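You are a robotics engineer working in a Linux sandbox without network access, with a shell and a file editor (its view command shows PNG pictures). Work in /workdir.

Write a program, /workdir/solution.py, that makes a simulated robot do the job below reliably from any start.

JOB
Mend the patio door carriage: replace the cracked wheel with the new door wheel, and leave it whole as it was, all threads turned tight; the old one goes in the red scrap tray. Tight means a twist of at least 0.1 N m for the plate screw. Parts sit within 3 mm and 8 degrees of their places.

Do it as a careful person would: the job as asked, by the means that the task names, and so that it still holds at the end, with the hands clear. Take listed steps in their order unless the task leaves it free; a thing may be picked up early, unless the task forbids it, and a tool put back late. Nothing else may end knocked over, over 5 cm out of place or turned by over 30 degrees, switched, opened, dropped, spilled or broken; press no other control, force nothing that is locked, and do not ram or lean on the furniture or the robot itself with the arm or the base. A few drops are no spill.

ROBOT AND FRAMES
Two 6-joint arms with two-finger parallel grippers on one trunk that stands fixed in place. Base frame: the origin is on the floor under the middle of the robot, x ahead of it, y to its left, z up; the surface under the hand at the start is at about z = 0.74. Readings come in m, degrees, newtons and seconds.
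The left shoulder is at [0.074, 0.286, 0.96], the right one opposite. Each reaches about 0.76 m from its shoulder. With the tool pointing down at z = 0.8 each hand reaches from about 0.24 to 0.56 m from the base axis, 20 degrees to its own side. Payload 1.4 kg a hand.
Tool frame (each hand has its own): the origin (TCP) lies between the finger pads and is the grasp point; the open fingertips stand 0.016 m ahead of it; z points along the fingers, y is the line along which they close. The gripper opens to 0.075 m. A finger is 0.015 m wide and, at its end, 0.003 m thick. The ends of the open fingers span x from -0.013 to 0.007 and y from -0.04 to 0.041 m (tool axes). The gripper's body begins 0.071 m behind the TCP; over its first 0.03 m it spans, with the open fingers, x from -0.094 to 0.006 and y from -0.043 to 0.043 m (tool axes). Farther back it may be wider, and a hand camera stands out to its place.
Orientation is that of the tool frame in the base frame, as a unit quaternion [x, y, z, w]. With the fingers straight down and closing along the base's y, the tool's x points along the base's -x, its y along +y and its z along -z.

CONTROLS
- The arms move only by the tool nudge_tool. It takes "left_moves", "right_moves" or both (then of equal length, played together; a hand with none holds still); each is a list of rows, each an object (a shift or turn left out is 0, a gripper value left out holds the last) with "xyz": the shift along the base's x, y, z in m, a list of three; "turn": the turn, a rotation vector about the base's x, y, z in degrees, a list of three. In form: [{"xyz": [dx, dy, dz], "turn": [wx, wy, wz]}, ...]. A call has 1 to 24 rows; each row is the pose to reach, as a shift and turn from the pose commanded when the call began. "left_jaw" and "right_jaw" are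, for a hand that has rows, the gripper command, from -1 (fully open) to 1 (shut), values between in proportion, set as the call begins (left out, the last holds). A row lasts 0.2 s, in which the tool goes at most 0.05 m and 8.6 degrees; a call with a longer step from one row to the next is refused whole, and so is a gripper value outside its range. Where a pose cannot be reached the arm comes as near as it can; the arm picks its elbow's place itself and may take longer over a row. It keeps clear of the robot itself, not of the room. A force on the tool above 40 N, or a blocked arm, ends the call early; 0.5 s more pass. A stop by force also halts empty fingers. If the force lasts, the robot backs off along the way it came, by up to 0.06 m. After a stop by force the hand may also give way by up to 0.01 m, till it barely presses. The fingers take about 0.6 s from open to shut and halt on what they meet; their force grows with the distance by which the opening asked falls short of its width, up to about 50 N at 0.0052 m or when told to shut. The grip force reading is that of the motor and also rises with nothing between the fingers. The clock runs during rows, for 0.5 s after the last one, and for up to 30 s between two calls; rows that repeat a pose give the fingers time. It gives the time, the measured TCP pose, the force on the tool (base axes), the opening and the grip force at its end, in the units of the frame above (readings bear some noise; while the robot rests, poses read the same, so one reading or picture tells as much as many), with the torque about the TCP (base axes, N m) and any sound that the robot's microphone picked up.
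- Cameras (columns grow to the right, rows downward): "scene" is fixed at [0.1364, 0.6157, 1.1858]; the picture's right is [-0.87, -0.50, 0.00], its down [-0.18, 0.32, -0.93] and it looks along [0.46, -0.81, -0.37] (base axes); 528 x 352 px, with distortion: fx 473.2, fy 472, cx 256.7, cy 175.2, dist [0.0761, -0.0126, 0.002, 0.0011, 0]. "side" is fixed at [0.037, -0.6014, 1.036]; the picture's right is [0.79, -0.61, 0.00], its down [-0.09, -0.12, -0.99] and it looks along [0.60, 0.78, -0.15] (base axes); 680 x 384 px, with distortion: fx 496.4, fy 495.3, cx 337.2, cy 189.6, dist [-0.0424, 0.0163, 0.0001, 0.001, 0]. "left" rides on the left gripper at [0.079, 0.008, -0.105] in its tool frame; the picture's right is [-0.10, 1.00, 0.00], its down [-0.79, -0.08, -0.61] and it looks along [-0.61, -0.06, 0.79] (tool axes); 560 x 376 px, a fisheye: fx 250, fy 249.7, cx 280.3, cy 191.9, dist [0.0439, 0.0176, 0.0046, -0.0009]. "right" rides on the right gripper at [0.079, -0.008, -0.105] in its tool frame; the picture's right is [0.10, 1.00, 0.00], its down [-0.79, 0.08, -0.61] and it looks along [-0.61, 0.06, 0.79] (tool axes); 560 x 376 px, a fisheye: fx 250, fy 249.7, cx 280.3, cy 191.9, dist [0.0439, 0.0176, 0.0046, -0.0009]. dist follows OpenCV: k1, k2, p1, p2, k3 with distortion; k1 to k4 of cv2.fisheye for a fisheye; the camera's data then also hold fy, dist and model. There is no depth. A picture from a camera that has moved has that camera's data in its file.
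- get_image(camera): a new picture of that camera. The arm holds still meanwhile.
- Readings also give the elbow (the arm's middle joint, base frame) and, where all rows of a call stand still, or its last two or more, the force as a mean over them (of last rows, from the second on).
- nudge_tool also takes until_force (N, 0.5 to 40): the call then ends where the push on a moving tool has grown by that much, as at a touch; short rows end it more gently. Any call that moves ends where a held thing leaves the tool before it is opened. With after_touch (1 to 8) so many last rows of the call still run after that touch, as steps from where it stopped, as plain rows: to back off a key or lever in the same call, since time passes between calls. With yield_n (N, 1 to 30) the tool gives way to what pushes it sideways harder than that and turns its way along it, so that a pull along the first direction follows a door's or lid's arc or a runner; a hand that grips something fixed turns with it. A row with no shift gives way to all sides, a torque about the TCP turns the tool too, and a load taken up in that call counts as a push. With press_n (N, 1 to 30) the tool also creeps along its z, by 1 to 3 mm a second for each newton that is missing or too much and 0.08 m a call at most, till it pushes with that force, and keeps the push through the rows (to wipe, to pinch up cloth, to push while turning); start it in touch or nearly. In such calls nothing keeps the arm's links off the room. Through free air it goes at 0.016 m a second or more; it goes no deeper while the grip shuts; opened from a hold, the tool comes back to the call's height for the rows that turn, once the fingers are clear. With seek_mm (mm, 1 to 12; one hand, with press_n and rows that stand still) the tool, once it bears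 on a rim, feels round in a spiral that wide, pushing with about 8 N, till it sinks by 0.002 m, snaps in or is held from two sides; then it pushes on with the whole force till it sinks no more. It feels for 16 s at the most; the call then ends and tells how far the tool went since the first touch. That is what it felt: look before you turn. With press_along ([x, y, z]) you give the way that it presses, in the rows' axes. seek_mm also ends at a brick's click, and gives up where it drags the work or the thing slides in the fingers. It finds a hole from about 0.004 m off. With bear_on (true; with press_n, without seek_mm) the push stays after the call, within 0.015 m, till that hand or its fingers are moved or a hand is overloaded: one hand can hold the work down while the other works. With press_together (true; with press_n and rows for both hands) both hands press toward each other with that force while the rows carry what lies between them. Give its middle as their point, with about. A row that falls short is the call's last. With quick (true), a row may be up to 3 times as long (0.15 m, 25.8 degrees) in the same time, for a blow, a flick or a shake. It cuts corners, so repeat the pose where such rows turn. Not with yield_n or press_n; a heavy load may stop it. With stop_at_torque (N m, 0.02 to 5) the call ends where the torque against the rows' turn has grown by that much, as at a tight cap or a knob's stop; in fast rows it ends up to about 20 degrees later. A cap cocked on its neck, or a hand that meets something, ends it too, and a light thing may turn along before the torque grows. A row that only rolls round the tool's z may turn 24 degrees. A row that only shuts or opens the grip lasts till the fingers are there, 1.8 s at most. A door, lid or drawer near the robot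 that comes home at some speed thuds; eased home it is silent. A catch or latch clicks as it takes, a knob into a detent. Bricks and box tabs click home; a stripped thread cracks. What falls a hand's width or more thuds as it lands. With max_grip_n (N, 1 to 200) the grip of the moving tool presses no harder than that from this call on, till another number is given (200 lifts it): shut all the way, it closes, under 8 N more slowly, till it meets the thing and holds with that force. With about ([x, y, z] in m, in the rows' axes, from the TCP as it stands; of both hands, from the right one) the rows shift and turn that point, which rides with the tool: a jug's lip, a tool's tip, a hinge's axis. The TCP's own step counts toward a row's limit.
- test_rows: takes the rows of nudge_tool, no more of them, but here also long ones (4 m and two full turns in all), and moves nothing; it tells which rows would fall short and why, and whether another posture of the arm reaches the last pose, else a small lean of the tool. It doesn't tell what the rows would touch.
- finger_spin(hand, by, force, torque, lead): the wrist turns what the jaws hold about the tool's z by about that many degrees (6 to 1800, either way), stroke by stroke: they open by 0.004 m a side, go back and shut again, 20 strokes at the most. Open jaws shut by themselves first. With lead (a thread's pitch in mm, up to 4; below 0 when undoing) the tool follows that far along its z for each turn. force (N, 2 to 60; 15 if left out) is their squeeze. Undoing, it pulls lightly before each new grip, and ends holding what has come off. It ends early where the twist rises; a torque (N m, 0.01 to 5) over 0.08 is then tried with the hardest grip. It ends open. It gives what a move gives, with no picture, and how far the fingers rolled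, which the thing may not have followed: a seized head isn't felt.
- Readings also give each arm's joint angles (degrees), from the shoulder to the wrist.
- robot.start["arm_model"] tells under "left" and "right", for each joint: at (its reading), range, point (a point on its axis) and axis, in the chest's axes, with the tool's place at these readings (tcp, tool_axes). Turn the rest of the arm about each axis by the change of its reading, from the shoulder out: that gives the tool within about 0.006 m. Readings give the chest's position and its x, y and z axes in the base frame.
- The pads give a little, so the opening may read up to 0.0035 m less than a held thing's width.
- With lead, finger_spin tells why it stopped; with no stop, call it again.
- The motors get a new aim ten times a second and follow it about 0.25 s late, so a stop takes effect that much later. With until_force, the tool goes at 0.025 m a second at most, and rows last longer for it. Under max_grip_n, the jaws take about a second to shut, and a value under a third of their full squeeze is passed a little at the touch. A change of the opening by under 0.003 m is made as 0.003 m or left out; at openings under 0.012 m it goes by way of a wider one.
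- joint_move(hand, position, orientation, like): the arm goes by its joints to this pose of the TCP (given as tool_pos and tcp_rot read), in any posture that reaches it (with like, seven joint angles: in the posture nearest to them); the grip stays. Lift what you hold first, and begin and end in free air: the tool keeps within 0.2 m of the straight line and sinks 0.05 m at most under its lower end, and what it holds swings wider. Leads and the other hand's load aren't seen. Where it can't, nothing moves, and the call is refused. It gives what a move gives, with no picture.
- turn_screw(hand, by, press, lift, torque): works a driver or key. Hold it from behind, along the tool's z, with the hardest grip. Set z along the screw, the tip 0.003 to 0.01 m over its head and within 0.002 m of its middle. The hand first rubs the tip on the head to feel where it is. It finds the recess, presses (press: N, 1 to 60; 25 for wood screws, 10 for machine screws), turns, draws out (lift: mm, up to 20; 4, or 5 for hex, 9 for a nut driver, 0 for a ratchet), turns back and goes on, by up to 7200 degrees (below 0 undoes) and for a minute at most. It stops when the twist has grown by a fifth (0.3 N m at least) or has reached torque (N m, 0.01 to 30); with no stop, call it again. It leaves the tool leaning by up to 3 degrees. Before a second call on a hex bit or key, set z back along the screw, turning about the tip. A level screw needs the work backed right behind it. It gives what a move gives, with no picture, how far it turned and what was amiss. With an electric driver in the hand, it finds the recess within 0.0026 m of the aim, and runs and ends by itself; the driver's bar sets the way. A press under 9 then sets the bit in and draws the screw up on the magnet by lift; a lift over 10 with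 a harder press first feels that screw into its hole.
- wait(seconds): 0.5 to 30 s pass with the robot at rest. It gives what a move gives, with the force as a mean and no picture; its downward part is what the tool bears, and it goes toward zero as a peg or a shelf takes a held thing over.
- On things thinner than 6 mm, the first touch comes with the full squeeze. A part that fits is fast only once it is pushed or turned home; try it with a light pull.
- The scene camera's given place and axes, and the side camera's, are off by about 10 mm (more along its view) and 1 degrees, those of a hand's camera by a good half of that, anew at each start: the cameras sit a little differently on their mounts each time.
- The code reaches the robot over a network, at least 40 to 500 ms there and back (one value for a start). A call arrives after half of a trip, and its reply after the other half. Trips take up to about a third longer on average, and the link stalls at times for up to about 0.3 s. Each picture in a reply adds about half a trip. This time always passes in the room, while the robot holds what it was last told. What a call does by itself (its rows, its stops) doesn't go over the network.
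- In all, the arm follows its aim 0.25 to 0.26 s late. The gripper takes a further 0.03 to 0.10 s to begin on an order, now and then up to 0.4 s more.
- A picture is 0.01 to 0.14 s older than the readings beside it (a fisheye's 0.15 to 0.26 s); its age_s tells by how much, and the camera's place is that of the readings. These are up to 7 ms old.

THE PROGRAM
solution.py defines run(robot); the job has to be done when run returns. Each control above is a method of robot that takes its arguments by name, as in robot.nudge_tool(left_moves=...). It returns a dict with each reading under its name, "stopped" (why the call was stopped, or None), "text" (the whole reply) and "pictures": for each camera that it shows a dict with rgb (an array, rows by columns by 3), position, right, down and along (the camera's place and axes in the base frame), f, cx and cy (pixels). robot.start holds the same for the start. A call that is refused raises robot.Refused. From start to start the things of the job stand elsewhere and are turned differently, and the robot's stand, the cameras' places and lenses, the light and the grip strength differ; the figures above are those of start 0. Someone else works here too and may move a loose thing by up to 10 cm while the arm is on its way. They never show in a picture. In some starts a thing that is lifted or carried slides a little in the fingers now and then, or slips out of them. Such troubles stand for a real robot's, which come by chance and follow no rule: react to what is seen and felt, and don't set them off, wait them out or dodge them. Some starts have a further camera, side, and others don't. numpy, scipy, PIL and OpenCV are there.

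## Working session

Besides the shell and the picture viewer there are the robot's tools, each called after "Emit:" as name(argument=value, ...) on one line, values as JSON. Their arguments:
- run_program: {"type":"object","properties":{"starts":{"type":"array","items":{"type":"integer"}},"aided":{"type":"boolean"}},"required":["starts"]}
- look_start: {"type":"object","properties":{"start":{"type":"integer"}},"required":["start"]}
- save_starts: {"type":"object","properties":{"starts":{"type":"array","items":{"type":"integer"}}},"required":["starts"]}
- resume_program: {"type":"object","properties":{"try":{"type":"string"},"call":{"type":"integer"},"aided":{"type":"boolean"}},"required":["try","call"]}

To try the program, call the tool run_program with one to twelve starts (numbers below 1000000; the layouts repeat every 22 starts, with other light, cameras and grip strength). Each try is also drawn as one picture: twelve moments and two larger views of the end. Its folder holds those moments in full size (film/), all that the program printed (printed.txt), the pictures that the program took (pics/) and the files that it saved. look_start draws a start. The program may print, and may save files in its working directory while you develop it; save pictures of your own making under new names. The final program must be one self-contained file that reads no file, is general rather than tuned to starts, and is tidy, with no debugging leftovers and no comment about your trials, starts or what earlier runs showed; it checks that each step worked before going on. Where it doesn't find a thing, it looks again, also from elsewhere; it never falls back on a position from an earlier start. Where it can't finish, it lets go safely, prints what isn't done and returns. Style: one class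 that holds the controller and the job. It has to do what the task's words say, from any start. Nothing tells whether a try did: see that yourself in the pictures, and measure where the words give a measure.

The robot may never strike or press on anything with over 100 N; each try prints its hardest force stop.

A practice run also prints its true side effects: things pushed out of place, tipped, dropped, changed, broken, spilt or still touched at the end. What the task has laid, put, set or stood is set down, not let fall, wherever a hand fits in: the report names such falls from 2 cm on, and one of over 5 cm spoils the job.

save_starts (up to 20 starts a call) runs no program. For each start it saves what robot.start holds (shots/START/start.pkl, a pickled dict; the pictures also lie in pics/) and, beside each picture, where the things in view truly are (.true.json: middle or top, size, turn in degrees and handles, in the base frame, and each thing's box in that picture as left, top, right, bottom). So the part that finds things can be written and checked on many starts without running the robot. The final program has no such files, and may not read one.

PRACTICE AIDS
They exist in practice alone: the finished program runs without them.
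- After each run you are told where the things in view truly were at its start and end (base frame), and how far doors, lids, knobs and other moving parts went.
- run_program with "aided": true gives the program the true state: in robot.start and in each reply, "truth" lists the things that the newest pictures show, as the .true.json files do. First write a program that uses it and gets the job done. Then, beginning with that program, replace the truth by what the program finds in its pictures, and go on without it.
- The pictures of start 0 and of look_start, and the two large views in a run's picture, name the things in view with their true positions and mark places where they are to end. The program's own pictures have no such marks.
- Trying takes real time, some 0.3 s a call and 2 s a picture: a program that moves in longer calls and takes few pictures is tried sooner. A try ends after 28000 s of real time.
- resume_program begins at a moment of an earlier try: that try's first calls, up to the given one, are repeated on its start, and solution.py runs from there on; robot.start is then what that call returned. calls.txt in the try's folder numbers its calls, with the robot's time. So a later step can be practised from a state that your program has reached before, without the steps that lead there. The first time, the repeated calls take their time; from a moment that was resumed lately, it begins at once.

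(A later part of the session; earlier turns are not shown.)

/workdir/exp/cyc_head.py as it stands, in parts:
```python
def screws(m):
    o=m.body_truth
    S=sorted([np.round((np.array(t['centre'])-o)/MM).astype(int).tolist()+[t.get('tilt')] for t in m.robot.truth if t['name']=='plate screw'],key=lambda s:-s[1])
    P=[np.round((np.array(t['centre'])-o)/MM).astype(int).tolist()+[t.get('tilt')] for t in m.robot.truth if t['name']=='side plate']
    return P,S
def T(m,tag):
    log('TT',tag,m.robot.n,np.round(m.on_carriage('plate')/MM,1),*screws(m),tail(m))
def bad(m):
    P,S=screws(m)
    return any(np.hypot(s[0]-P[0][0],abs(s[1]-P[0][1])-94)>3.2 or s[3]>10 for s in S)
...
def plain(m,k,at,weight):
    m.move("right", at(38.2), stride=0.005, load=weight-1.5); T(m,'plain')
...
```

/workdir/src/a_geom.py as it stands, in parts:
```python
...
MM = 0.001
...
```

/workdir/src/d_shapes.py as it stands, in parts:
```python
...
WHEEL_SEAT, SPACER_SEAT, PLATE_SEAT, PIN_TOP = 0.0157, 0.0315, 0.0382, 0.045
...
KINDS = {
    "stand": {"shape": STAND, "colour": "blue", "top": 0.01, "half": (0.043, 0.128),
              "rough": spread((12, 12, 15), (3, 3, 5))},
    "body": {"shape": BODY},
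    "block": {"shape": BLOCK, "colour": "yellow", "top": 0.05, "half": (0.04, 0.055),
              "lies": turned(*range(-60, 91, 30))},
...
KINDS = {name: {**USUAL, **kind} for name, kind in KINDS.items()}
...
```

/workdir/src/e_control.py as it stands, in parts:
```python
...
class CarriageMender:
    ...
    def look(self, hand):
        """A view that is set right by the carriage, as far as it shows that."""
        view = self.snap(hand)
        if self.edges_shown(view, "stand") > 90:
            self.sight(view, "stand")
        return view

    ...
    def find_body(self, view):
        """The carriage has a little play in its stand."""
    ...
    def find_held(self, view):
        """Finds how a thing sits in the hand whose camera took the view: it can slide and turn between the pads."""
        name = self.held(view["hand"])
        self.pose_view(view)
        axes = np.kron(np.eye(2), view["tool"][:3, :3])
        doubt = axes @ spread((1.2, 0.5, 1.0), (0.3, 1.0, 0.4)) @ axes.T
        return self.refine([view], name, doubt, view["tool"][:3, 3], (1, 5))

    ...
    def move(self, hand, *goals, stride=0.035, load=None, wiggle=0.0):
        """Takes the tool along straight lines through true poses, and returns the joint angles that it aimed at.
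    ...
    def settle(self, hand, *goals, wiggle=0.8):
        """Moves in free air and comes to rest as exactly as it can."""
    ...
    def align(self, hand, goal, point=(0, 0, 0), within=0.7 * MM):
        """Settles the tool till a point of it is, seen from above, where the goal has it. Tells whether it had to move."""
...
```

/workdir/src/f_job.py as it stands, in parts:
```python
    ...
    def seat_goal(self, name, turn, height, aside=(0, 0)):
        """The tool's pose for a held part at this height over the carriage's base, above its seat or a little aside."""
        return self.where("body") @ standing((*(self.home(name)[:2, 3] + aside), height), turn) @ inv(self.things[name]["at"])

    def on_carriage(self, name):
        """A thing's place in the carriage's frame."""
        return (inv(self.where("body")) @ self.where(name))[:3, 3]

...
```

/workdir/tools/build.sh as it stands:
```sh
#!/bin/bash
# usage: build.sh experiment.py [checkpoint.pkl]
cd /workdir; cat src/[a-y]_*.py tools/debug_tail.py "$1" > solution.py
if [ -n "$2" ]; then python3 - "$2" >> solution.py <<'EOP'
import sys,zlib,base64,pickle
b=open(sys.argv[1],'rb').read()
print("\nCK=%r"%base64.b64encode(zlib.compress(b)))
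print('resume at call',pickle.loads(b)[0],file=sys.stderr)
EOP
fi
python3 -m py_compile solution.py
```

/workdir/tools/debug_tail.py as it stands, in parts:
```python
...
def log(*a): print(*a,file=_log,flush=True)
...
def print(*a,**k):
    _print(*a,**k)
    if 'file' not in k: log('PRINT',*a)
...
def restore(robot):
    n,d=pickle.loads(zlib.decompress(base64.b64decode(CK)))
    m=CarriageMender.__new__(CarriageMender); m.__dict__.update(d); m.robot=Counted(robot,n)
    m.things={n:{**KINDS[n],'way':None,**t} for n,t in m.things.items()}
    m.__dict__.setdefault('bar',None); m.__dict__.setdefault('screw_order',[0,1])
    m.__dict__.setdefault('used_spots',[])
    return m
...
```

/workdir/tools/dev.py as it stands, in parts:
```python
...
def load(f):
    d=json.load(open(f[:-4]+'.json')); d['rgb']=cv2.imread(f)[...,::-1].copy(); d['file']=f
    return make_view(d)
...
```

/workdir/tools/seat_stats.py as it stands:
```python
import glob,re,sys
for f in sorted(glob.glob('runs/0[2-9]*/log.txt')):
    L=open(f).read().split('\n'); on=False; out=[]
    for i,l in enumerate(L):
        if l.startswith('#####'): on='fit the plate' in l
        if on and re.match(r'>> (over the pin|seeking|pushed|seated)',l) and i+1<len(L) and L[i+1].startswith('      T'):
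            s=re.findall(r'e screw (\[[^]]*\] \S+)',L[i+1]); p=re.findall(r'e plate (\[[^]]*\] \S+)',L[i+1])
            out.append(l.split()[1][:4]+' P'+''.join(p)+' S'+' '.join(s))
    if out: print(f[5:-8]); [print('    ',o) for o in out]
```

Emit:
run_program(starts=[44,45,46,47,48,49,50,51,52,53,54], aided=true)

```text
start 44: the program ran to its end; ended at 796 s after 380 calls; force stops 0; side effects: none; picture: runs/058_start44/film.png
truly, at the start (base frame, m): door wheel middle [0.6, -0.029, 0.748], turned 132.0 degrees; door wheel middle [0.484, -0.14, 0.764], turned -90.0 degrees; side plate middle [0.49, -0.1, 0.788], turned -90.0 degrees; plate screw middle [0.49, -0.006, 0.782], turned -90.0 degrees; plate screw middle [0.49, -0.194, 0.782], turned -90.0 degrees; cracked wheel middle [0.484, -0.06, 0.764], turned -90.0 degrees; red scrap tray top [0.536, 0.13, 0.744], turned -34.0 degrees; carriage body middle [0.49, -0.1, 0.767], turned -90.0 degrees; scrap tray middle [0.536, 0.13, 0.754], turned -124.0 degrees; electric cross screwdriver middle [0.6, -0.343, 0.899], turned -94.0 degrees; way bar (green end pushed in: it drives in; red: o middle [0.595, -0.343, 0.848], slid to 0.005 (shut -0.005, open 0.005); electric cross screwdriver shaft middle [0.6, -0.344, 0.795], turned to -0.0 degrees (shut 0.0, open 360.0); tool block middle [0.601, -0.344, 0.775], turned -94.0 degrees
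truly, at the end (base frame, m): door wheel middle [0.484, -0.06, 0.764], turned 116.0 degrees; door wheel middle [0.484, -0.14, 0.764], turned -90.0 degrees; side plate middle [0.489, -0.101, 0.788], turned -90.0 degrees; plate screw middle [0.49, -0.006, 0.782], turned 168.0 degrees; plate screw middle [0.49, -0.194, 0.782], turned -166.0 degrees; cracked wheel middle [0.534, 0.131, 0.752], turned -120.0 degrees; red scrap tray top [0.536, 0.13, 0.744], turned -34.0 degrees; electric cross screwdriver middle [0.603, -0.344, 0.899], turned -94.0 degrees; way bar (green end pushed in: it drives in; red: o middle [0.597, -0.343, 0.849], slid to 0.005 (shut -0.005, open 0.005); electric cross screwdriver shaft middle [0.601, -0.344, 0.795], turned to 5893.4 degrees (shut 0.0, open 360.0); tool block middle [0.601, -0.344, 0.775], turned -94.0 degrees; scrap tray middle [0.536, 0.13, 0.754], turned -124.0 degrees; carriage body middle [0.49, -0.1, 0.767], turned -90.0 degrees
truly, parts that move: way bar (green end pushed in: it drives in; red: o slides from -5 (shut) to 5 (open) mm: 5 at the start, -5 to 5 on the way, 5 at the end; electric cross screwdriver shaft turns from 0 (shut) to 360 (open) degrees: -0 at the start, -0 to 9050.1 on the way, 5893.4 at the end

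start 45: the program ran to its end; ended at 840 s after 402 calls; force stops 0; side effects: none; picture: runs/058_start45/film.png
truly, at the start (base frame, m): door wheel middle [0.357, -0.237, 0.748], turned -124.0 degrees; door wheel middle [0.484, -0.14, 0.764], turned -90.0 degrees; side plate middle [0.49, -0.1, 0.788], turned -90.0 degrees; plate screw middle [0.49, -0.006, 0.782], turned -90.0 degrees; plate screw middle [0.49, -0.194, 0.782], turned -90.0 degrees; cracked wheel middle [0.484, -0.06, 0.764], turned -90.0 degrees; red scrap tray top [0.557, 0.178, 0.744], turned 23.0 degrees; electric cross screwdriver middle [0.502, -0.374, 0.899], turned -68.0 degrees; way bar (green end pushed in: it drives in; red: o middle [0.498, -0.376, 0.848], slid to 0.005 (shut -0.005, open 0.005); electric cross screwdriver shaft middle [0.503, -0.374, 0.795], turned to -0.0 degrees (shut 0.0, open 360.0); tool block middle [0.503, -0.373, 0.775], turned -68.0 degrees; carriage body middle [0.49, -0.1, 0.767], turned -90.0 degrees; scrap tray middle [0.557, 0.178, 0.754], turned -67.0 degrees
truly, at the end (base frame, m): door wheel middle [0.484, -0.06, 0.764], turned -130.0 degrees; door wheel middle [0.484, -0.14, 0.764], turned -90.0 degrees; side plate middle [0.49, -0.099, 0.788], turned -90.0 degrees; plate screw middle [0.49, -0.006, 0.782], turned 162.0 degrees; plate screw middle [0.49, -0.194, 0.782], turned -112.0 degrees; cracked wheel middle [0.558, 0.178, 0.752], turned -113.0 degrees; red scrap tray top [0.557, 0.178, 0.744], turned 23.0 degrees; electric cross screwdriver middle [0.505, -0.375, 0.899], turned -69.0 degrees; way bar (green end pushed in: it drives in; red: o middle [0.499, -0.376, 0.849], slid to 0.005 (shut -0.005,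 open 0.005); electric cross screwdriver shaft middle [0.503, -0.374, 0.795], turned to 6245.4 degrees (shut 0.0, open 360.0); tool block middle [0.502, -0.373, 0.775], turned -68.0 degrees; carriage body middle [0.49, -0.1, 0.767], turned -90.0 degrees; scrap tray middle [0.557, 0.178, 0.754], turned -67.0 degrees
truly, parts that move: way bar (green end pushed in: it drives in; red: o slides from -5 (shut) to 5 (open) mm: 5 at the start, -5 to 5 on the way, 5 at the end; electric cross screwdriver shaft turns from 0 (shut) to 360 (open) degrees: -0 at the start, -0 to 9387.7 on the way, 6245.4 at the end

start 46: the program ran to its end; ended at 944 s after 464 calls; force stops 0; side effects: none; picture: runs/058_start46/film.png
truly, at the start (base frame, m): door wheel middle [0.371, -0.125, 0.748], turned -103.0 degrees; door wheel middle [0.484, -0.04, 0.764], turned -90.0 degrees; side plate middle [0.49, 0.0, 0.788], turned -90.0 degrees; plate screw middle [0.49, 0.094, 0.782], turned -90.0 degrees; plate screw middle [0.49, -0.094, 0.782], turned -90.0 degrees; cracked wheel middle [0.484, 0.04, 0.764], turned -90.0 degrees; red scrap tray top [0.611, 0.108, 0.744], turned -124.0 degrees; carriage body middle [0.49, 0.0, 0.767], turned -90.0 degrees; electric cross screwdriver middle [0.6, -0.225, 0.899], turned -117.0 degrees; way bar (green end pushed in: it drives in; red: o middle [0.596, -0.223, 0.848], slid to 0.005 (shut -0.005, open 0.005); electric cross screwdriver shaft middle [0.601, -0.225, 0.795], turned to -0.0 degrees (shut 0.0, open 360.0); tool block middle [0.601, -0.226, 0.775], turned -117.0 degrees; scrap tray middle [0.611, 0.108, 0.754], turned 146.0 degrees
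truly, at the end (base frame, m): door wheel middle [0.484, 0.039, 0.764], turned -130.0 degrees; door wheel middle [0.484, -0.041, 0.764], turned -90.0 degrees; side plate middle [0.49, 0.0, 0.788], turned -90.0 degrees; plate screw middle [0.49, 0.094, 0.782], turned 140.0 degrees; plate screw middle [0.49, -0.094, 0.782], turned 162.0 degrees; cracked wheel middle [0.6, 0.118, 0.752], turned -138.0 degrees; red scrap tray top [0.611, 0.108, 0.744], turned -124.0 degrees; electric cross screwdriver middle [0.604, -0.224, 0.899], turned -117.0 degrees; way bar (green end pushed in: it drives in; red: o middle [0.598, -0.222, 0.849], slid to 0.005 (shut -0.005, open 0.005); electric cross screwdriver shaft middle [0.602, -0.225, 0.795], turned to 5771.8 degrees (shut 0.0, open 360.0); tool block middle [0.601, -0.225, 0.775], turned -118.0 degrees
truly, parts that move: way bar (green end pushed in: it drives in; red: o slides from -5 (shut) to 5 (open) mm: 5 at the start, -5 to 5 on the way, 5 at the end; electric cross screwdriver shaft turns from 0 (shut) to 360 (open) degrees: -0 at the start, -0 to 8991.3 on the way, 5771.8 at the end
Trying again: the fingers missed the spacer.
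Trying again: the bit missed the recess.

start 47: the program ran to its end; ended at 1446 s after 679 calls; force stops 0; side effects: none; picture: runs/058_start47/film.png
truly, at the start (base frame, m): door wheel middle [0.582, 0.0, 0.748], turned -44.0 degrees; door wheel middle [0.484, -0.14, 0.764], turned -90.0 degrees; side plate middle [0.49, -0.1, 0.788], turned -90.0 degrees; plate screw middle [0.49, -0.006, 0.782], turned -90.0 degrees; plate screw middle [0.49, -0.194, 0.782], turned -90.0 degrees; cracked wheel middle [0.484, -0.06, 0.764], turned -90.0 degrees; red scrap tray top [0.509, 0.137, 0.744], turned 22.0 degrees; carriage body middle [0.49, -0.1, 0.767], turned -90.0 degrees; scrap tray middle [0.509, 0.137, 0.754], turned -68.0 degrees; electric cross screwdriver middle [0.63, -0.349, 0.899], turned -68.0 degrees; way bar (green end pushed in: it drives in; red: o middle [0.626, -0.35, 0.848], slid to 0.005 (shut -0.005, open 0.005); electric cross screwdriver shaft middle [0.631, -0.348, 0.795], turned to -0.0 degrees (shut 0.0, open 360.0); tool block middle [0.631, -0.348, 0.775], turned -68.0 degrees
truly, at the end (base frame, m): door wheel middle [0.484, -0.06, 0.764], turned -62.0 degrees; door wheel middle [0.484, -0.14, 0.764], turned -90.0 degrees; side plate middle [0.491, -0.1, 0.788], turned -90.0 degrees; plate screw middle [0.511, 0.0, 0.794], turned 67.0 degrees; plate screw middle [0.49, -0.194, 0.782], turned -90.0 degrees; cracked wheel middle [0.505, 0.137, 0.752], turned -128.0 degrees; red scrap tray top [0.509, 0.137, 0.744], turned 22.0 degrees; electric cross screwdriver middle [0.63, -0.352, 0.899], turned -69.0 degrees; way bar (green end pushed in: it drives in; red: o middle [0.626, -0.352, 0.848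], slid to 0.005 (shut -0.005, open 0.005); scrap tray middle [0.509, 0.137, 0.754], turned -68.0 degrees; carriage body middle [0.49, -0.1, 0.767], turned -90.0 degrees; electric cross screwdriver shaft middle [0.631, -0.349, 0.795], turned to 8982.4 degrees (shut 0.0, open 360.0); tool block middle [0.631, -0.348, 0.775], turned -68.0 degrees
truly, parts that move: way bar (green end pushed in: it drives in; red: o slides from -5 (shut) to 5 (open) mm: 5 at the start, -5 to 5 on the way, 5 at the end; electric cross screwdriver shaft turns from 0 (shut) to 360 (open) degrees: -0 at the start, -0 to 10530.8 on the way, 8982.4 at the end
Trying again: the spacer is not where it was.
Trying again: the bit missed the recess.
Trying again: the bit missed the recess.
Trying again: the bit missed the recess.
Trying again: the bit missed the recess.
Trying again: the bit missed the recess.
Trying again: the bit missed the recess.
Trying again: the bit missed the recess.
Trying again: the bit missed the recess.
Trying again: the bit missed the recess.
Trying again: the bit missed the recess.
Trying again: the bit missed the recess.
Trying again: the bit missed the recess.
Unfinished: the bit missed the recess

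start 48: the program ran to its end; ended at 869 s after 391 calls; force stops 0; side effects: none; picture: runs/058_start48/film.png
truly, at the start (base frame, m): door wheel middle [0.69, -0.207, 0.748], turned 79.0 degrees; door wheel middle [0.534, -0.24, 0.764], turned -90.0 degrees; side plate middle [0.54, -0.2, 0.788], turned -90.0 degrees; plate screw middle [0.54, -0.106, 0.782], turned -90.0 degrees; plate screw middle [0.54, -0.294, 0.782], turned -90.0 degrees; cracked wheel middle [0.534, -0.16, 0.764], turned -90.0 degrees; red scrap tray top [0.659, 0.032, 0.744], turned -18.0 degrees; electric cross screwdriver middle [0.556, -0.42, 0.899], turned -76.0 degrees; carriage body middle [0.54, -0.2, 0.767], turned -90.0 degrees; way bar (green end pushed in: it drives in; red: o middle [0.552, -0.421, 0.848], slid to 0.005 (shut -0.005, open 0.005); electric cross screwdriver shaft middle [0.557, -0.419, 0.795], turned to -0.0 degrees (shut 0.0, open 360.0); tool block middle [0.557, -0.419, 0.775], turned -76.0 degrees
truly, at the end (base frame, m): door wheel middle [0.534, -0.159, 0.764], turned 81.0 degrees; door wheel middle [0.534, -0.24, 0.764], turned -90.0 degrees; side plate middle [0.54, -0.199, 0.788], turned -90.0 degrees; plate screw middle [0.54, -0.106, 0.782], turned -47.0 degrees; plate screw middle [0.54, -0.294, 0.782], turned 138.0 degrees; cracked wheel middle [0.662, 0.035, 0.752], turned -72.0 degrees; red scrap tray top [0.659, 0.032, 0.744], turned -18.0 degrees; electric cross screwdriver middle [0.555, -0.419, 0.899], turned -76.0 degrees; way bar (green end pushed in: it drives in; red: o middle [0.551, -0.42, 0.848], slid to 0.005 (shut -0.005, open 0.005); electric cross screwdriver shaft middle [0.557, -0.419,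 0.795], turned to 7730.0 degrees (shut 0.0, open 360.0); tool block middle [0.557, -0.419, 0.775], turned -76.0 degrees; carriage body middle [0.54, -0.2, 0.767], turned -90.0 degrees
truly, parts that move: way bar (green end pushed in: it drives in; red: o slides from -5 (shut) to 5 (open) mm: 5 at the start, -5 to 5 on the way, 5 at the end; electric cross screwdriver shaft turns from 0 (shut) to 360 (open) degrees: -0 at the start, -0 to 10913 on the way, 7730 at the end

start 49: the program ran to its end; ended at 893 s after 370 calls; force stops 0; side effects: none; picture: runs/058_start49/film.png
truly, at the start (base frame, m): door wheel middle [0.348, -0.027, 0.748], turned 151.0 degrees; door wheel middle [0.484, -0.09, 0.764], turned -90.0 degrees; side plate middle [0.49, -0.05, 0.788], turned -90.0 degrees; plate screw middle [0.49, -0.144, 0.782], turned -90.0 degrees; cracked wheel middle [0.484, -0.01, 0.764], turned -90.0 degrees; red scrap tray top [0.566, 0.166, 0.744], turned 27.0 degrees; electric cross screwdriver middle [0.512, -0.284, 0.899], turned -63.0 degrees; way bar (green end pushed in: it drives in; red: o middle [0.508, -0.286, 0.848], slid to 0.005 (shut -0.005, open 0.005); electric cross screwdriver shaft middle [0.513, -0.284, 0.795], turned to -0.0 degrees (shut 0.0, open 360.0); carriage body middle [0.49, -0.05, 0.767], turned -90.0 degrees; tool block middle [0.513, -0.284, 0.775], turned -63.0 degrees; scrap tray middle [0.566, 0.166, 0.754], turned -63.0 degrees
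truly, at the end (base frame, m): door wheel middle [0.484, -0.01, 0.764], turned 117.0 degrees; door wheel middle [0.484, -0.09, 0.764], turned -90.0 degrees; side plate middle [0.49, -0.05, 0.788], turned -90.0 degrees; plate screw middle [0.49, -0.144, 0.782], turned -4.0 degrees; cracked wheel middle [0.567, 0.165, 0.752], turned -116.0 degrees; red scrap tray top [0.566, 0.166, 0.744], turned 27.0 degrees; electric cross screwdriver middle [0.515, -0.285, 0.899], turned -63.0 degrees; way bar (green end pushed in: it drives in; red: o middle [0.509, -0.287, 0.849], slid to 0.005 (shut -0.005, open 0.005); electric cross screwdriver shaft middle [0.512, -0.284, 0.795], turned to 8773.2 degrees (shut 0.0, open 360.0); tool block middle [0.512, -0.284, 0.775], turned -63.0 degrees; scrap tray middle [0.566, 0.166, 0.754], turned -63.0 degrees; carriage body middle [0.49, -0.05, 0.767], turned -90.0 degrees
truly, parts that move: way bar (green end pushed in: it drives in; red: o slides from -5 (shut) to 5 (open) mm: 5 at the start, -5 to 5 on the way, 5 at the end; electric cross screwdriver shaft turns from 0 (shut) to 360 (open) degrees: -0 at the start, -0 to 11865.7 on the way, 8773.2 at the end

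start 50: the program ran to its end; ended at 930 s after 412 calls; force stops 0; side effects: none; picture: runs/058_start50/film.png
truly, at the start (base frame, m): door wheel middle [0.647, -0.001, 0.748], turned -128.0 degrees; door wheel middle [0.484, -0.09, 0.764], turned -90.0 degrees; side plate middle [0.49, -0.05, 0.788], turned -90.0 degrees; plate screw middle [0.49, 0.044, 0.782], turned -90.0 degrees; plate screw middle [0.49, -0.144, 0.782], turned -90.0 degrees; cracked wheel middle [0.484, -0.01, 0.764], turned -90.0 degrees; red scrap tray top [0.418, 0.17, 0.744], turned -156.0 degrees; scrap tray middle [0.418, 0.17, 0.754], turned 114.0 degrees; electric cross screwdriver middle [0.515, -0.268, 0.899], turned -89.0 degrees; way bar (green end pushed in: it drives in; red: o middle [0.51, -0.268, 0.848], slid to 0.005 (shut -0.005, open 0.005); carriage body middle [0.49, -0.05, 0.767], turned -90.0 degrees; electric cross screwdriver shaft middle [0.515, -0.268, 0.795], turned to -0.0 degrees (shut 0.0, open 360.0); tool block middle [0.516, -0.268, 0.775], turned -89.0 degrees
truly, at the end (base frame, m): door wheel middle [0.484, -0.011, 0.764], turned -169.0 degrees; door wheel middle [0.484, -0.09, 0.764], turned -90.0 degrees; side plate middle [0.489, -0.051, 0.788], turned -90.0 degrees; plate screw middle [0.49, 0.044, 0.782], turned 98.0 degrees; plate screw middle [0.49, -0.144, 0.782], turned -173.0 degrees; cracked wheel middle [0.419, 0.169, 0.752], turned -117.0 degrees; red scrap tray top [0.418, 0.17, 0.744], turned -156.0 degrees; electric cross screwdriver middle [0.518, -0.269, 0.899], turned -89.0 degrees; way bar (green end pushed in: it drives in; red: o middle [0.512, -0.269, 0.849], slid to 0.005 (shut -0.005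, open 0.005); electric cross screwdriver shaft middle [0.515, -0.268, 0.795], turned to 7346.9 degrees (shut 0.0, open 360.0); tool block middle [0.515, -0.268, 0.775], turned -89.0 degrees; scrap tray middle [0.418, 0.17, 0.754], turned 114.0 degrees; carriage body middle [0.49, -0.05, 0.767], turned -90.0 degrees
truly, parts that move: way bar (green end pushed in: it drives in; red: o slides from -5 (shut) to 5 (open) mm: 5 at the start, -5 to 5 on the way, 5 at the end; electric cross screwdriver shaft turns from 0 (shut) to 360 (open) degrees: -0 at the start, -0 to 10427.8 on the way, 7346.9 at the end
Trying again: the spacer is not where it was.

start 51: the program ran to its end; ended at 950 s after 386 calls; force stops 0; side effects: none; picture: runs/058_start51/film.png
truly, at the start (base frame, m): door wheel middle [0.579, -0.121, 0.748], turned -84.0 degrees; door wheel middle [0.434, -0.24, 0.764], turned -90.0 degrees; side plate middle [0.44, -0.2, 0.788], turned -90.0 degrees; plate screw middle [0.44, -0.106, 0.782], turned -90.0 degrees; plate screw middle [0.44, -0.294, 0.782], turned -90.0 degrees; cracked wheel middle [0.434, -0.16, 0.764], turned -90.0 degrees; red scrap tray top [0.55, 0.008, 0.744], turned -3.0 degrees; carriage body middle [0.44, -0.2, 0.767], turned -90.0 degrees; electric cross screwdriver middle [0.57, -0.421, 0.899], turned -66.0 degrees; way bar (green end pushed in: it drives in; red: o middle [0.566, -0.423, 0.848], slid to 0.005 (shut -0.005, open 0.005); scrap tray middle [0.55, 0.008, 0.754], turned -93.0 degrees; electric cross screwdriver shaft middle [0.571, -0.421, 0.795], turned to -0.0 degrees (shut 0.0, open 360.0); tool block middle [0.571, -0.421, 0.775], turned -66.0 degrees
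truly, at the end (base frame, m): door wheel middle [0.434, -0.16, 0.764], turned -95.0 degrees; door wheel middle [0.434, -0.24, 0.764], turned -90.0 degrees; side plate middle [0.44, -0.2, 0.788], turned -90.0 degrees; plate screw middle [0.44, -0.106, 0.782], turned 37.0 degrees; plate screw middle [0.44, -0.294, 0.782], turned -68.0 degrees; cracked wheel middle [0.551, 0.008, 0.752], turned -68.0 degrees; red scrap tray top [0.55, 0.008, 0.744], turned -3.0 degrees; electric cross screwdriver middle [0.571, -0.423, 0.899], turned -67.0 degrees; way bar (green end pushed in: it drives in; red: o middle [0.566, -0.424, 0.848], slid to 0.005 (shut -0.005, open 0.005); carriage body middle [0.44, -0.2, 0.767], turned -90.0 degrees; electric cross screwdriver shaft middle [0.571, -0.421, 0.795], turned to 9367.2 degrees (shut 0.0, open 360.0); tool block middle [0.571, -0.421, 0.775], turned -66.0 degrees
truly, parts that move: way bar (green end pushed in: it drives in; red: o slides from -5 (shut) to 5 (open) mm: 5 at the start, -5 to 5 on the way, 5 at the end; electric cross screwdriver shaft turns from 0 (shut) to 360 (open) degrees: -0 at the start, -0 to 12419.8 on the way, 9367.2 at the end
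Trying again: the spacer is not where it was.

start 52: the program ran to its end; ended at 897 s after 410 calls; force stops 0; side effects: none; picture: runs/058_start52/film.png
truly, at the start (base frame, m): door wheel middle [0.584, -0.009, 0.748], turned -65.0 degrees; door wheel middle [0.484, -0.14, 0.764], turned -90.0 degrees; side plate middle [0.49, -0.1, 0.788], turned -90.0 degrees; plate screw middle [0.49, -0.006, 0.782], turned -90.0 degrees; plate screw middle [0.49, -0.194, 0.782], turned -90.0 degrees; cracked wheel middle [0.484, -0.06, 0.764], turned -90.0 degrees; red scrap tray top [0.577, 0.102, 0.744], turned -2.0 degrees; electric cross screwdriver middle [0.502, -0.322, 0.899], turned -98.0 degrees; way bar (green end pushed in: it drives in; red: o middle [0.498, -0.321, 0.848], slid to 0.005 (shut -0.005, open 0.005); electric cross screwdriver shaft middle [0.503, -0.322, 0.795], turned to -0.0 degrees (shut 0.0, open 360.0); tool block middle [0.503, -0.322, 0.775], turned -98.0 degrees; carriage body middle [0.49, -0.1, 0.767], turned -90.0 degrees; scrap tray middle [0.577, 0.102, 0.754], turned -92.0 degrees
truly, at the end (base frame, m): door wheel middle [0.484, -0.06, 0.764], turned -87.0 degrees; door wheel middle [0.484, -0.14, 0.764], turned -90.0 degrees; side plate middle [0.49, -0.1, 0.788], turned -91.0 degrees; plate screw middle [0.49, -0.006, 0.782], turned -149.0 degrees; plate screw middle [0.49, -0.194, 0.782], turned -152.0 degrees; cracked wheel middle [0.577, 0.102, 0.752], turned -119.0 degrees; red scrap tray top [0.577, 0.102, 0.744], turned -2.0 degrees; electric cross screwdriver middle [0.505, -0.322, 0.899], turned -98.0 degrees; way bar (green end pushed in: it drives in; red: o middle [0.499,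 -0.321, 0.849], slid to 0.005 (shut -0.005, open 0.005); electric cross screwdriver shaft middle [0.503, -0.322, 0.795], turned to 8182.5 degrees (shut 0.0, open 360.0); tool block middle [0.503, -0.322, 0.775], turned -98.0 degrees; carriage body middle [0.49, -0.1, 0.767], turned -90.0 degrees
truly, parts that move: way bar (green end pushed in: it drives in; red: o slides from -5 (shut) to 5 (open) mm: 5 at the start, -5 to 5 on the way, 5 at the end; electric cross screwdriver shaft turns from 0 (shut) to 360 (open) degrees: -0 at the start, -0 to 11249.5 on the way, 8182.5 at the end
Trying again: the plate slipped out of the fingers.

start 53: the program ran to its end; ended at 774 s after 369 calls; force stops 0; side effects: none; picture: runs/058_start53/film.png
truly, at the start (base frame, m): door wheel middle [0.386, -0.076, 0.748], turned 27.0 degrees; door wheel middle [0.484, -0.14, 0.764], turned -90.0 degrees; side plate middle [0.49, -0.1, 0.788], turned -90.0 degrees; plate screw middle [0.49, -0.006, 0.782], turned -90.0 degrees; plate screw middle [0.49, -0.194, 0.782], turned -90.0 degrees; cracked wheel middle [0.484, -0.06, 0.764], turned -90.0 degrees; red scrap tray top [0.381, 0.106, 0.744], turned -120.0 degrees; scrap tray middle [0.381, 0.106, 0.754], turned 150.0 degrees; electric cross screwdriver middle [0.491, -0.375, 0.899], turned -70.0 degrees; way bar (green end pushed in: it drives in; red: o middle [0.487, -0.377, 0.848], slid to 0.005 (shut -0.005, open 0.005); electric cross screwdriver shaft middle [0.492, -0.375, 0.795], turned to -0.0 degrees (shut 0.0, open 360.0); tool block middle [0.492, -0.375, 0.775], turned -70.0 degrees; carriage body middle [0.49, -0.1, 0.767], turned -90.0 degrees; leaflet middle [0.726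, -0.198, 0.873], turned -110.0 degrees
truly, at the end (base frame, m): door wheel middle [0.485, -0.06, 0.764], turned 0.0 degrees; door wheel middle [0.484, -0.14, 0.764], turned -90.0 degrees; side plate middle [0.49, -0.101, 0.788], turned -90.0 degrees; plate screw middle [0.49, -0.006, 0.782], turned -59.0 degrees; plate screw middle [0.49, -0.194, 0.782], turned -22.0 degrees; cracked wheel middle [0.381, 0.107, 0.752], turned -47.0 degrees; red scrap tray top [0.381, 0.106, 0.744], turned -120.0 degrees; electric cross screwdriver middle [0.493, -0.376, 0.899], turned -70.0 degrees; way bar (green end pushed in: it drives in; red: o middle [0.487, -0.377, 0.849], slid to 0.005 (shut -0.005, open 0.005); electric cross screwdriver shaft middle [0.49, -0.375, 0.795], turned to 7193.2 degrees (shut 0.0, open 360.0); tool block middle [0.49, -0.375, 0.775], turned -70.0 degrees; scrap tray middle [0.381, 0.106, 0.754], turned 150.0 degrees; carriage body middle [0.49, -0.1, 0.767], turned -90.0 degrees
truly, parts that move: way bar (green end pushed in: it drives in; red: o slides from -5 (shut) to 5 (open) mm: 5 at the start, -5 to 5 on the way, 5 at the end; electric cross screwdriver shaft turns from 0 (shut) to 360 (open) degrees: -0 at the start, -0 to 10322.7 on the way, 7193.2 at the end

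start 54: the program ran to its end; ended at 832 s after 396 calls; force stops 0; side effects: none; picture: runs/058_start54/film.png
truly, at the start (base frame, m): door wheel middle [0.632, -0.152, 0.748], turned -111.0 degrees; door wheel middle [0.534, -0.24, 0.764], turned -90.0 degrees; side plate middle [0.54, -0.2, 0.788], turned -90.0 degrees; plate screw middle [0.54, -0.106, 0.782], turned -90.0 degrees; plate screw middle [0.54, -0.294, 0.782], turned -90.0 degrees; cracked wheel middle [0.534, -0.16, 0.764], turned -90.0 degrees; red scrap tray top [0.573, 0.028, 0.744], turned 4.0 degrees; carriage body middle [0.54, -0.2, 0.767], turned -90.0 degrees; electric cross screwdriver middle [0.59, -0.453, 0.899], turned -102.0 degrees; scrap tray middle [0.573, 0.028, 0.754], turned -86.0 degrees; way bar (green end pushed in: it drives in; red: o middle [0.586, -0.452, 0.848], slid to 0.005 (shut -0.005, open 0.005); electric cross screwdriver shaft middle [0.591, -0.453, 0.795], turned to -0.0 degrees (shut 0.0, open 360.0); tool block middle [0.591, -0.454, 0.775], turned -102.0 degrees
truly, at the end (base frame, m): door wheel middle [0.534, -0.16, 0.764], turned -120.0 degrees; door wheel middle [0.533, -0.24, 0.764], turned -90.0 degrees; side plate middle [0.539, -0.201, 0.788], turned -90.0 degrees; plate screw middle [0.54, -0.106, 0.782], turned -61.0 degrees; plate screw middle [0.54, -0.294, 0.782], turned 116.0 degrees; cracked wheel middle [0.572, 0.028, 0.752], turned -65.0 degrees; red scrap tray top [0.573, 0.028, 0.744], turned 4.0 degrees; electric cross screwdriver middle [0.591, -0.453, 0.899], turned -102.0 degrees; way bar (green end pushed in: it drives in; red: o middle [0.586, -0.453, 0.848], slid to 0.005 (shut -0.005, open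 0.005); electric cross screwdriver shaft middle [0.591, -0.454, 0.795], turned to 6283.0 degrees (shut 0.0, open 360.0); tool block middle [0.592, -0.454, 0.775], turned -102.0 degrees; carriage body middle [0.54, -0.2, 0.767], turned -90.0 degrees
truly, parts that move: way bar (green end pushed in: it drives in; red: o slides from -5 (shut) to 5 (open) mm: 5 at the start, -5 to 5 on the way, 5 at the end; electric cross screwdriver shaft turns from 0 (shut) to 360 (open) degrees: -0 at the start, -0 to 9442.8 on the way, 6283 at the end
Trying again: the bit missed the recess.
```

```bash
cd /workdir; python3 tools/seat_stats.py | awk '/^0/{on=($0 ~ /^058/)} on'; for s in 47 50 51 46; do echo "== $s"; grep -B8 -A8 "spacer is not where\|missed the spacer" runs/058_start$s/log.txt | grep -v "play\|snap" | cut -c1-260; done
```

```text
058_start44
     over P[0, 0, 59] 0 S[0, 94, 53] 0 [1, -94, 53] 0
     seek P[0, -1, 48] 0 S[0, 94, 46] 0 [0, -94, 46] 0
     push P[-1, -1, 48] 0 S[0, 94, 46] 0 [0, -94, 46] 0
     seat P[-1, -1, 48] 0 S[0, 94, 46] 0 [0, -94, 46] 0
058_start45
     over P[0, 1, 59] 0 S[1, 96, 53] 0 [2, -92, 53] 0
     seek P[0, 1, 48] 0 S[0, 94, 46] 0 [0, -94, 46] 0
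     push P[0, 1, 48] 0 S[0, 94, 46] 0 [0, -94, 46] 0
     seat P[0, 1, 48] 0 S[0, 94, 46] 0 [0, -94, 46] 0
058_start46
     over P[1, -1, 59] 0 S[2, 93, 53] 0 [1, -94, 53] 0
     seek P[0, -1, 48] 0 S[0, 94, 46] 0 [0, -94, 46] 0
     push P[0, -1, 48] 0 S[0, 94, 46] 0 [0, -94, 46] 0
     seat P[0, 0, 48] 0 S[0, 94, 46] 0 [0, -94, 46] 0
058_start47
     over P[1, 0, 60] 0 S[2, 96, 53] 0 [2, -92, 54] 0
     seek P[1, 1, 52] 0 S[4, 98, 47] 1 [5, -90, 47] 0
     seek P[0, 1, 52] 1 S[4, 98, 47] 1 [6, -90, 47] 1
     seek P[1, 1, 52] 1 S[6, 98, 47] 1 [5, -90, 47] 0
     push P[1, 1, 52] 1 S[7, 98, 47] 1 [5, -90, 47] 1
     push P[0, 0, 50] 2 S[6, 98, 47] 0 [6, -90, 47] 1
     push P[0, 0, 49] 3 S[6, 97, 47] 1 [7, -91, 47] 0
     seat P[1, 0, 48] 0 S[8, 97, 48] 7 [5, -91, 47] 1
058_start48
     over P[0, 0, 58] 0 S[0, 95, 52] 0 [1, -93, 53] 0
     seek P[-1, 0, 48] 0 S[0, 94, 46] 0 [0, -94, 46] 0
     push P[-1, 0, 48] 0 S[0, 94, 46] 0 [0, -94, 46] 0
     push P[-1, 1, 48] 0 S[0, 94, 46] 0 [0, -94, 46] 0
     seat P[-1, 1, 48] 0 S[0, 94, 46] 0 [0, -94, 46] 0
058_start49
     over P[0, 0, 59] 0 S[1, 94, 53] 0 [1, -93, 53] 0
     seek P[-1, -1, 48] 0 S[0, 94, 46] 0 [0, -94, 46] 0
     push P[-1, -1, 48] 0 S[0, 94, 46] 0 [0, -94, 46] 0
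     seat P[0, 0, 48] 0 S[0, 94, 46] 0 [0, -94, 46] 0
058_start50
     over P[1, -1, 58] 0 S[2, 95, 52] 0 [2, -94, 52] 0
     seek P[-1, -1, 48] 0 S[0, 94, 46] 0 [0, -94, 46] 0
     push P[-1, -1, 48] 0 S[0, 94, 46] 0 [0, -94, 46] 0
     push P[-1, -1, 48] 0 S[0, 94, 46] 0 [0, -94, 46] 0
     push P[-1, -1, 48] 0 S[0, 94, 46] 0 [0, -94, 46] 0
     push P[-1, -1, 48] 0 S[0, 94, 46] 0 [0, -94, 46] 0
     seat P[-1, -1, 48] 0 S[0, 94, 46] 0 [0, -94, 46] 0
058_start51
     over P[1, 0, 59] 0 S[2, 95, 53] 0 [2, -93, 53] 0
     seek P[0, 0, 49] 1 S[0, 94, 46] 0 [5, -91, 47] 0
     push P[0, 0, 50] 1 S[0, 94, 46] 0 [5, -91, 47] 1
     push P[0, 1, 50] 1 S[0, 94, 46] 0 [5, -90, 47] 1
     push P[0, 1, 49] 1 S[0, 94, 46] 0 [5, -90, 47] 1
     push P[0, 0, 48] 0 S[0, 94, 46] 0 [0, -94, 46] 0
     seat P[0, 0, 48] 0 S[0, 94, 46] 0 [0, -94, 46] 0
058_start52
     over P[0, 1, 59] 0 S[1, 95, 53] 0 [1, -94, 53] 0
     seek P[0, 0, 49] 1 S[0, 94, 46] 0 [0, -94, 46] 0
     push P[0, 0, 49] 1 S[0, 94, 46] 0 [0, -94, 46] 0
     push P[0, 0, 48] 1 S[0, 94, 46] 0 [0, -94, 46] 0
     seat P[0, 0, 48] 0 S[0, 94, 46] 0 [0, -94, 46] 0
058_start53
     over P[1, -1, 59] 0 S[0, 93, 53] 0 [1, -94, 52] 0
     seek P[0, -1, 48] 0 S[0, 94, 46] 0 [0, -94, 46] 0
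     push P[0, -1, 48] 0 S[0, 94, 46] 0 [0, -94, 46] 0
     push P[0, -1, 48] 0 S[0, 94, 46] 0 [0, -94, 46] 0
     seat P[0, -1, 48] 0 S[0, 94, 46] 0 [0, -94, 46] 0
058_start54
     over P[0, 0, 60] 0 S[1, 95, 55] 0 [1, -92, 54] 0
     seek P[-1, -1, 48] 0 S[0, 94, 46] 0 [0, -94, 46] 0
     push P[-1, -1, 48] 0 S[0, 94, 46] 0 [0, -94, 46] 0
     seat P[-1, -1, 48] 0 S[0, 94, 46] 0 [0, -94, 46] 0
== 47
plan spacer ('right', 10)
travel right [0.3791 0.0388 0.8077] lift 0 least 21 3
sight right stand 0.77 363 [0.8, 0.4, -0.4, 0.1, -0.1, 0.0] 1.5
sight right spacer 0.0 0 [-1.2, -0.1, 0.0, -0.0, 0.0, 0.0] 0.0
sight right spacer 0.0 0 [-3.1, 2.5, -0.2, -0.8, -0.3, -0.0] 0.2
PRINT Trying again: the spacer is not where it was.
travel right [ 0.4363 -0.1262  0.86  ] lift 0 least 60 3
sight right stand 0.86 629 [0.6, -0.4, -0.4, 0.1, 0.0, -0.1] 1.7
travel right [ 0.4263 -0.1266  0.87  ] lift 0 least 69 3
== 50
sight right stand 0.75 332 [0.1, 0.2, -0.4, 0.2, -0.1, 0.0] 0.8
sight right spacer 0.78 39 [-0.1, 0.1, -0.1, -0.0, -0.0, -0.0] 0.0
travel right [0.338  0.096  0.7819] lift 0 least 40 3
sight right stand 0.74 266 [-0.3, 0.3, 0.1, 0.0, -0.1, 0.0] 1.1
sight right spacer 0.0 0 [0.0, 0.0, -0.0, 0.0, 0.0, -0.0] 0.0
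sight right spacer 0.1 3 [17.3, 6.5, 21.9, 1.5, -2.4, -0.0] 11.5
PRINT Trying again: the spacer is not where it was.
travel right [ 0.36 -0.13  1.04] lift 0 least 128 3
sight right stand 0.82 701 [1.3, -2.3, -0.0, -0.2, -0.1, -0.3] 3.9
spot spacer 0.88 43 0.61 [0.3094 0.1656 0.7399] 0
spot spacer 0.0 0 0.0 [ 0.568 -0.088  0.74 ] 0
spot spacer 0.36 10 0.07 [ 0.479  -0.2237  0.7404] 0
== 51
sight right stand 0.74 414 [0.3, 1.1, -0.5, 0.1, 0.0, 0.1] 1.8
sight right spacer 0.78 38 [0.1, -0.0, -0.2, -0.0, -0.0, -0.0] 0.1
travel right [ 0.3386 -0.0426  0.7817] lift 0 least 44 3
sight right stand 0.73 321 [0.1, 0.0, -0.3, 0.0, -0.0, -0.0] 0.4
sight right spacer 0.01 0 [-5.2, -2.8, -0.0, -0.0, -0.0, 0.0] 0.7
sight right spacer 0.02 1 [9.9, 2.2, 6.5, -0.8, 2.9, -0.0] 2.1
PRINT Trying again: the spacer is not where it was.
travel right [ 0.36 -0.13  1.04] lift 0 least 180 3
sight right stand 0.85 709 [0.6, -2.1, 0.1, -0.1, -0.0, -0.3] 4.8
spot spacer 0.86 42 0.59 [0.3817 0.0218 0.7399] 0
spot spacer 0.32 6 0.03 [ 0.5345 -0.267   0.7406] 0
spot spacer 0.0 0 0.0 [ 0.528 -0.228  0.74 ] 0
== 46
   sink [-0.0, 0.2, -4.4, -0.1, -0.1, 0.1]
   sink [0.2, 0.8, 0.4, 0.1, -0.2, 0.1]
>> at the spacer [-0.2, -0.8, -0.4, -0.1, 0.2, -0.1]  
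      T r wheel [-6, 40, 24] 0 | er ring [-225, 131, 3] 0 | r wheel [-6, -40, 24] 0 | er ring [-6, -40, 35] 0 | e plate [-116, 49, 9] 0 | e screw [-115, 144, 8] 0 | e screw [-115, -44, 8] 0 | d wheel [110, 118, 12] 0 | ge body [0, 0, 27] 0 | ap tray [121, 108,
PRINT Trying again: the fingers missed the spacer.
travel right [ 0.36 -0.13  1.04] lift 0 least 170 3
sight right stand 0.83 722 [1.7, -1.8, 0.0, -0.0, -0.1, -0.2] 3.3
spot spacer 0.45 10 0.09 [ 0.5812 -0.0202  0.7406] 0
spot spacer 0.33 3 0.02 [ 0.5885 -0.0691  0.7409] 0
```

```bash
cd /workdir && cat exp/cyc_head.py > exp/e29.py; cat >> exp/e29.py <<'EOF'
def off_cycles(m,off,count,sigma=0.4):
    turn=m.turn; name='plate'; weight=KINDS[name]['weight']; rng=np.random.default_rng(SEED); n=0
    try:
        for k in range(count):
            aside=(np.array(off)+rng.normal(size=2)*sigma)*MM
            at=lambda h:m.seat_goal(name,turn,h*MM,aside)
            m.align("right", at(50), m.things[name]["at"][:3, 3], 0.85*MM); T(m,'up')
            before=screws(m),np.round(m.on_carriage('plate')/MM,1)
            plain(m,k,at,weight)
            if bad(m): log('SUM BAD at',k,before,screws(m)); break
            n+=screws(m)[0][0][2]<52
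            m.move("right", m.seat_goal(name, turn, PIN_TOP+0.008), stride=0.004, load=weight+1); m.load['right']=weight
            if bad(m): log('SUM BAD going up',k,screws(m)); break
            m.settle("right", m.seat_goal(name, turn, PIN_TOP+0.008,aside))
            if k%8==7: view = m.look("right"); m.find_body(view); m.find_held(view)
    except Exception: print(traceback.format_exc()[-600:])
    log('SUM good descents',n)
SEED=6
def run(robot):
    off_cycles(restore(robot),(-0.7,-0.8),80)
EOF
tools/build.sh exp/e29.py runs/041_start40/ck_hover.pkl
```

```text
resume at call 252
```

Emit:
resume_program(try="runs/041_start40", call=252, aided=true)

```text
start 40: the program ran to its end; ended at 865 s after 67 calls; force stops 0; side effects: bog cover is still touched; picture: runs/059_start40/film.png
truly, at the start (base frame, m): door wheel middle [0.374, -0.301, 0.748], turned 32.0 degrees; door wheel middle [0.484, -0.19, 0.764], turned -90.0 degrees; side plate middle [0.49, -0.15, 0.788], turned -90.0 degrees; plate screw middle [0.49, -0.056, 0.782], turned -90.0 degrees; plate screw middle [0.49, -0.244, 0.782], turned -90.0 degrees; cracked wheel middle [0.484, -0.11, 0.764], turned -90.0 degrees; red scrap tray top [0.621, -0.002, 0.744], turned -3.0 degrees; electric cross screwdriver middle [0.597, -0.351, 0.899], turned -83.0 degrees; carriage body middle [0.49, -0.15, 0.767], turned -90.0 degrees; way bar (green end pushed in: it drives in; red: o middle [0.593, -0.352, 0.848], slid to 0.005 (shut -0.005, open 0.005); electric cross screwdriver shaft middle [0.598, -0.351, 0.795], turned to -0.0 degrees (shut 0.0, open 360.0); tool block middle [0.598, -0.351, 0.775], turned -83.0 degrees; scrap tray middle [0.621, -0.002, 0.754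], turned -93.0 degrees
truly, at the end (base frame, m): door wheel middle [0.485, -0.11, 0.764], turned 40.0 degrees; spacer ring middle [0.484, -0.11, 0.775], turned -95.0 degrees; door wheel middle [0.484, -0.19, 0.764], turned -88.0 degrees; spacer ring middle [0.484, -0.19, 0.775], turned -86.0 degrees; side plate middle [0.49, -0.151, 0.791], turned -89.0 degrees; plate screw middle [0.49, -0.065, 0.787], turned -71.0 degrees; plate screw middle [0.49, -0.244, 0.786], turned -116.0 degrees; cracked wheel middle [0.622, -0.002, 0.752], turned -73.0 degrees; red scrap tray top [0.621, -0.002, 0.744], turned -3.0 degrees; carriage body middle [0.49, -0.15, 0.767], turned -90.0 degrees; scrap tray middle [0.621, -0.002, 0.754], turned -93.0 degrees; electric cross screwdriver shaft middle [0.599, -0.351, 0.795], turned to 12046.2 degrees (shut 0.0, open 360.0); tool block middle [0.599, -0.351, 0.775], turned -82.0 degrees; way bar (green end pushed in: it drives in; red: o middle [0.605, -0.351, 0.848], slid to -0.005 (shut -0.005, open 0.005); electric cross screwdriver middle [0.601, -0.351, 0.899], turned -83.0 degrees; leaflet middle [0.806, -0.099, 0.873], turned -92.0 degrees
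truly, parts that move: way bar (green end pushed in: it drives in; red: o slides from -5 (shut) to 5 (open) mm: 5 at the start, -5 to 5 on the way, -5 at the end; electric cross screwdriver shaft turns from 0 (shut) to 360 (open) degrees: -0 at the start, -0 to 12046.2 on the way, 12046.2 at the end
```

```bash
cd /workdir; grep "^TT\|^SUM" runs/059_start40/log.txt | paste - - | sed 's/TT up//; s/TT plain//; s/, 0\]/]/g' | cut -c1-190 | tail -85
```

```text
 252 [ 0.3  0.2 49.9] [[0, 0, 59]] [[1, 93, 53], [1, -95, 53]] 	 253 [-1.1  0.6 37.9] [[-1, -1, 48]] [[0, 94, 46], [0, -94, 46]] 
 258 [-1.6 -0.9 51.7] [[-1, -2, 61]] [[-1, 93, 55], [-1, -95, 55]] 	 259 [-1.1 -0.3 38.9] [[-1, -1, 48, 1]] [[0, 94, 46], [0, -94, 46]] 
 262 [ 0.   0.3 50.6] [[0, 0, 60]] [[1, 94, 54], [1, -94, 54]] 	 263 [-1.4  0.5 38.2] [[-1, -1, 48]] [[0, 94, 46], [0, -94, 46]] 
 269 [-0.3  0.3 51.1] [[0, -1, 61]] [[0, 94, 55], [1, -94, 55]] 	 270 [-1.  -0.7 38.1] [[-1, -1, 48]] [[0, 94, 46], [0, -94, 46]] 
 276 [-0.8 -1.1 49.4] [[-1, -2, 59]] [[0, 93, 53], [0, -95, 53]] 	 277 [-0.9 -0.3 38.3] [[-1, -1, 48]] [[0, 94, 46], [0, -94, 46]] 
 284 [ 0.  -1.2 51.4] [[0, -2, 61]] [[0, 93, 55], [0, -95, 54]] 	 285 [-1.3 -0.6 39. ] [[-1, -1, 48]] [[0, 93, 46], [-1, -95, 46]] 
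 287 [-1.6 -0.6 51.6] [[-1, -2, 60]] [[0, 92, 55], [0, -96, 54]] 	 288 [-0.8 -0.6 38.7] [[-1, -1, 48]] [[0, 94, 46], [0, -94, 46]] 
 294 [-0.4 -1.  49.4] [[0, -2, 59]] [[1, 93, 52], [0, -95, 53]] 	 295 [-1.1 -0.1 38.8] [[-1, -1, 48]] [[0, 94, 46], [0, -94, 46]] 
 299 [ 0.5 -0.1 50.3] [[1, 0, 60]] [[1, 94, 54], [1, -94, 53]] 	 300 [-1.3 -0.3 39.7] [[-1, -1, 49]] [[0, 94, 46], [0, -94, 46]] 
 303 [-1.2 -0.1 49.7] [[-1, 0, 59]] [[-1, 95, 53], [0, -93, 52]] 	 304 [-0.5 -0.4 38.4] [[-1, 0, 48]] [[0, 94, 46], [0, -94, 46]] 
 307 [-0.7 -1.4 48.7] [[-1, -1, 58]] [[0, 93, 52], [0, -95, 52]] 	 308 [-0.2  0.7 42. ] [[0, 0, 52, 2]] [[0, 94, 47, 2], [0, -94, 46]] 
 313 [-0.6 -0.8 51.5] [[0, -1, 61, 3]] [[-1, 92, 55, 3], [0, -96, 55, 3]] 	 314 [-1.7 -1.4 43.9] [[-1, -2, 54, 3]] [[-2, 92, 49, 3], [-1, -96, 48, 3]] 
 318 [-1.5 -1.5 50.5] [[-1, -2, 60, 3]] [[-1, 92, 55, 3], [-1, -97, 54, 3]] 	 319 [ 0.  -1.7 40.9] [[0, -1, 51, 3]] [[0, 84, 47, 3], [0, -94, 46]] 
SUM BAD at 12 (([[-1, -2, 60, 3]], [[-1, 92, 55, 3], [-1, -97, 54, 3]]), array([-1.5, -1.5, 50.5])) ([[0, -1, 51, 3]], [[0, 84, 47, 3], [0, -94, 46]])	SUM good descents 10
```

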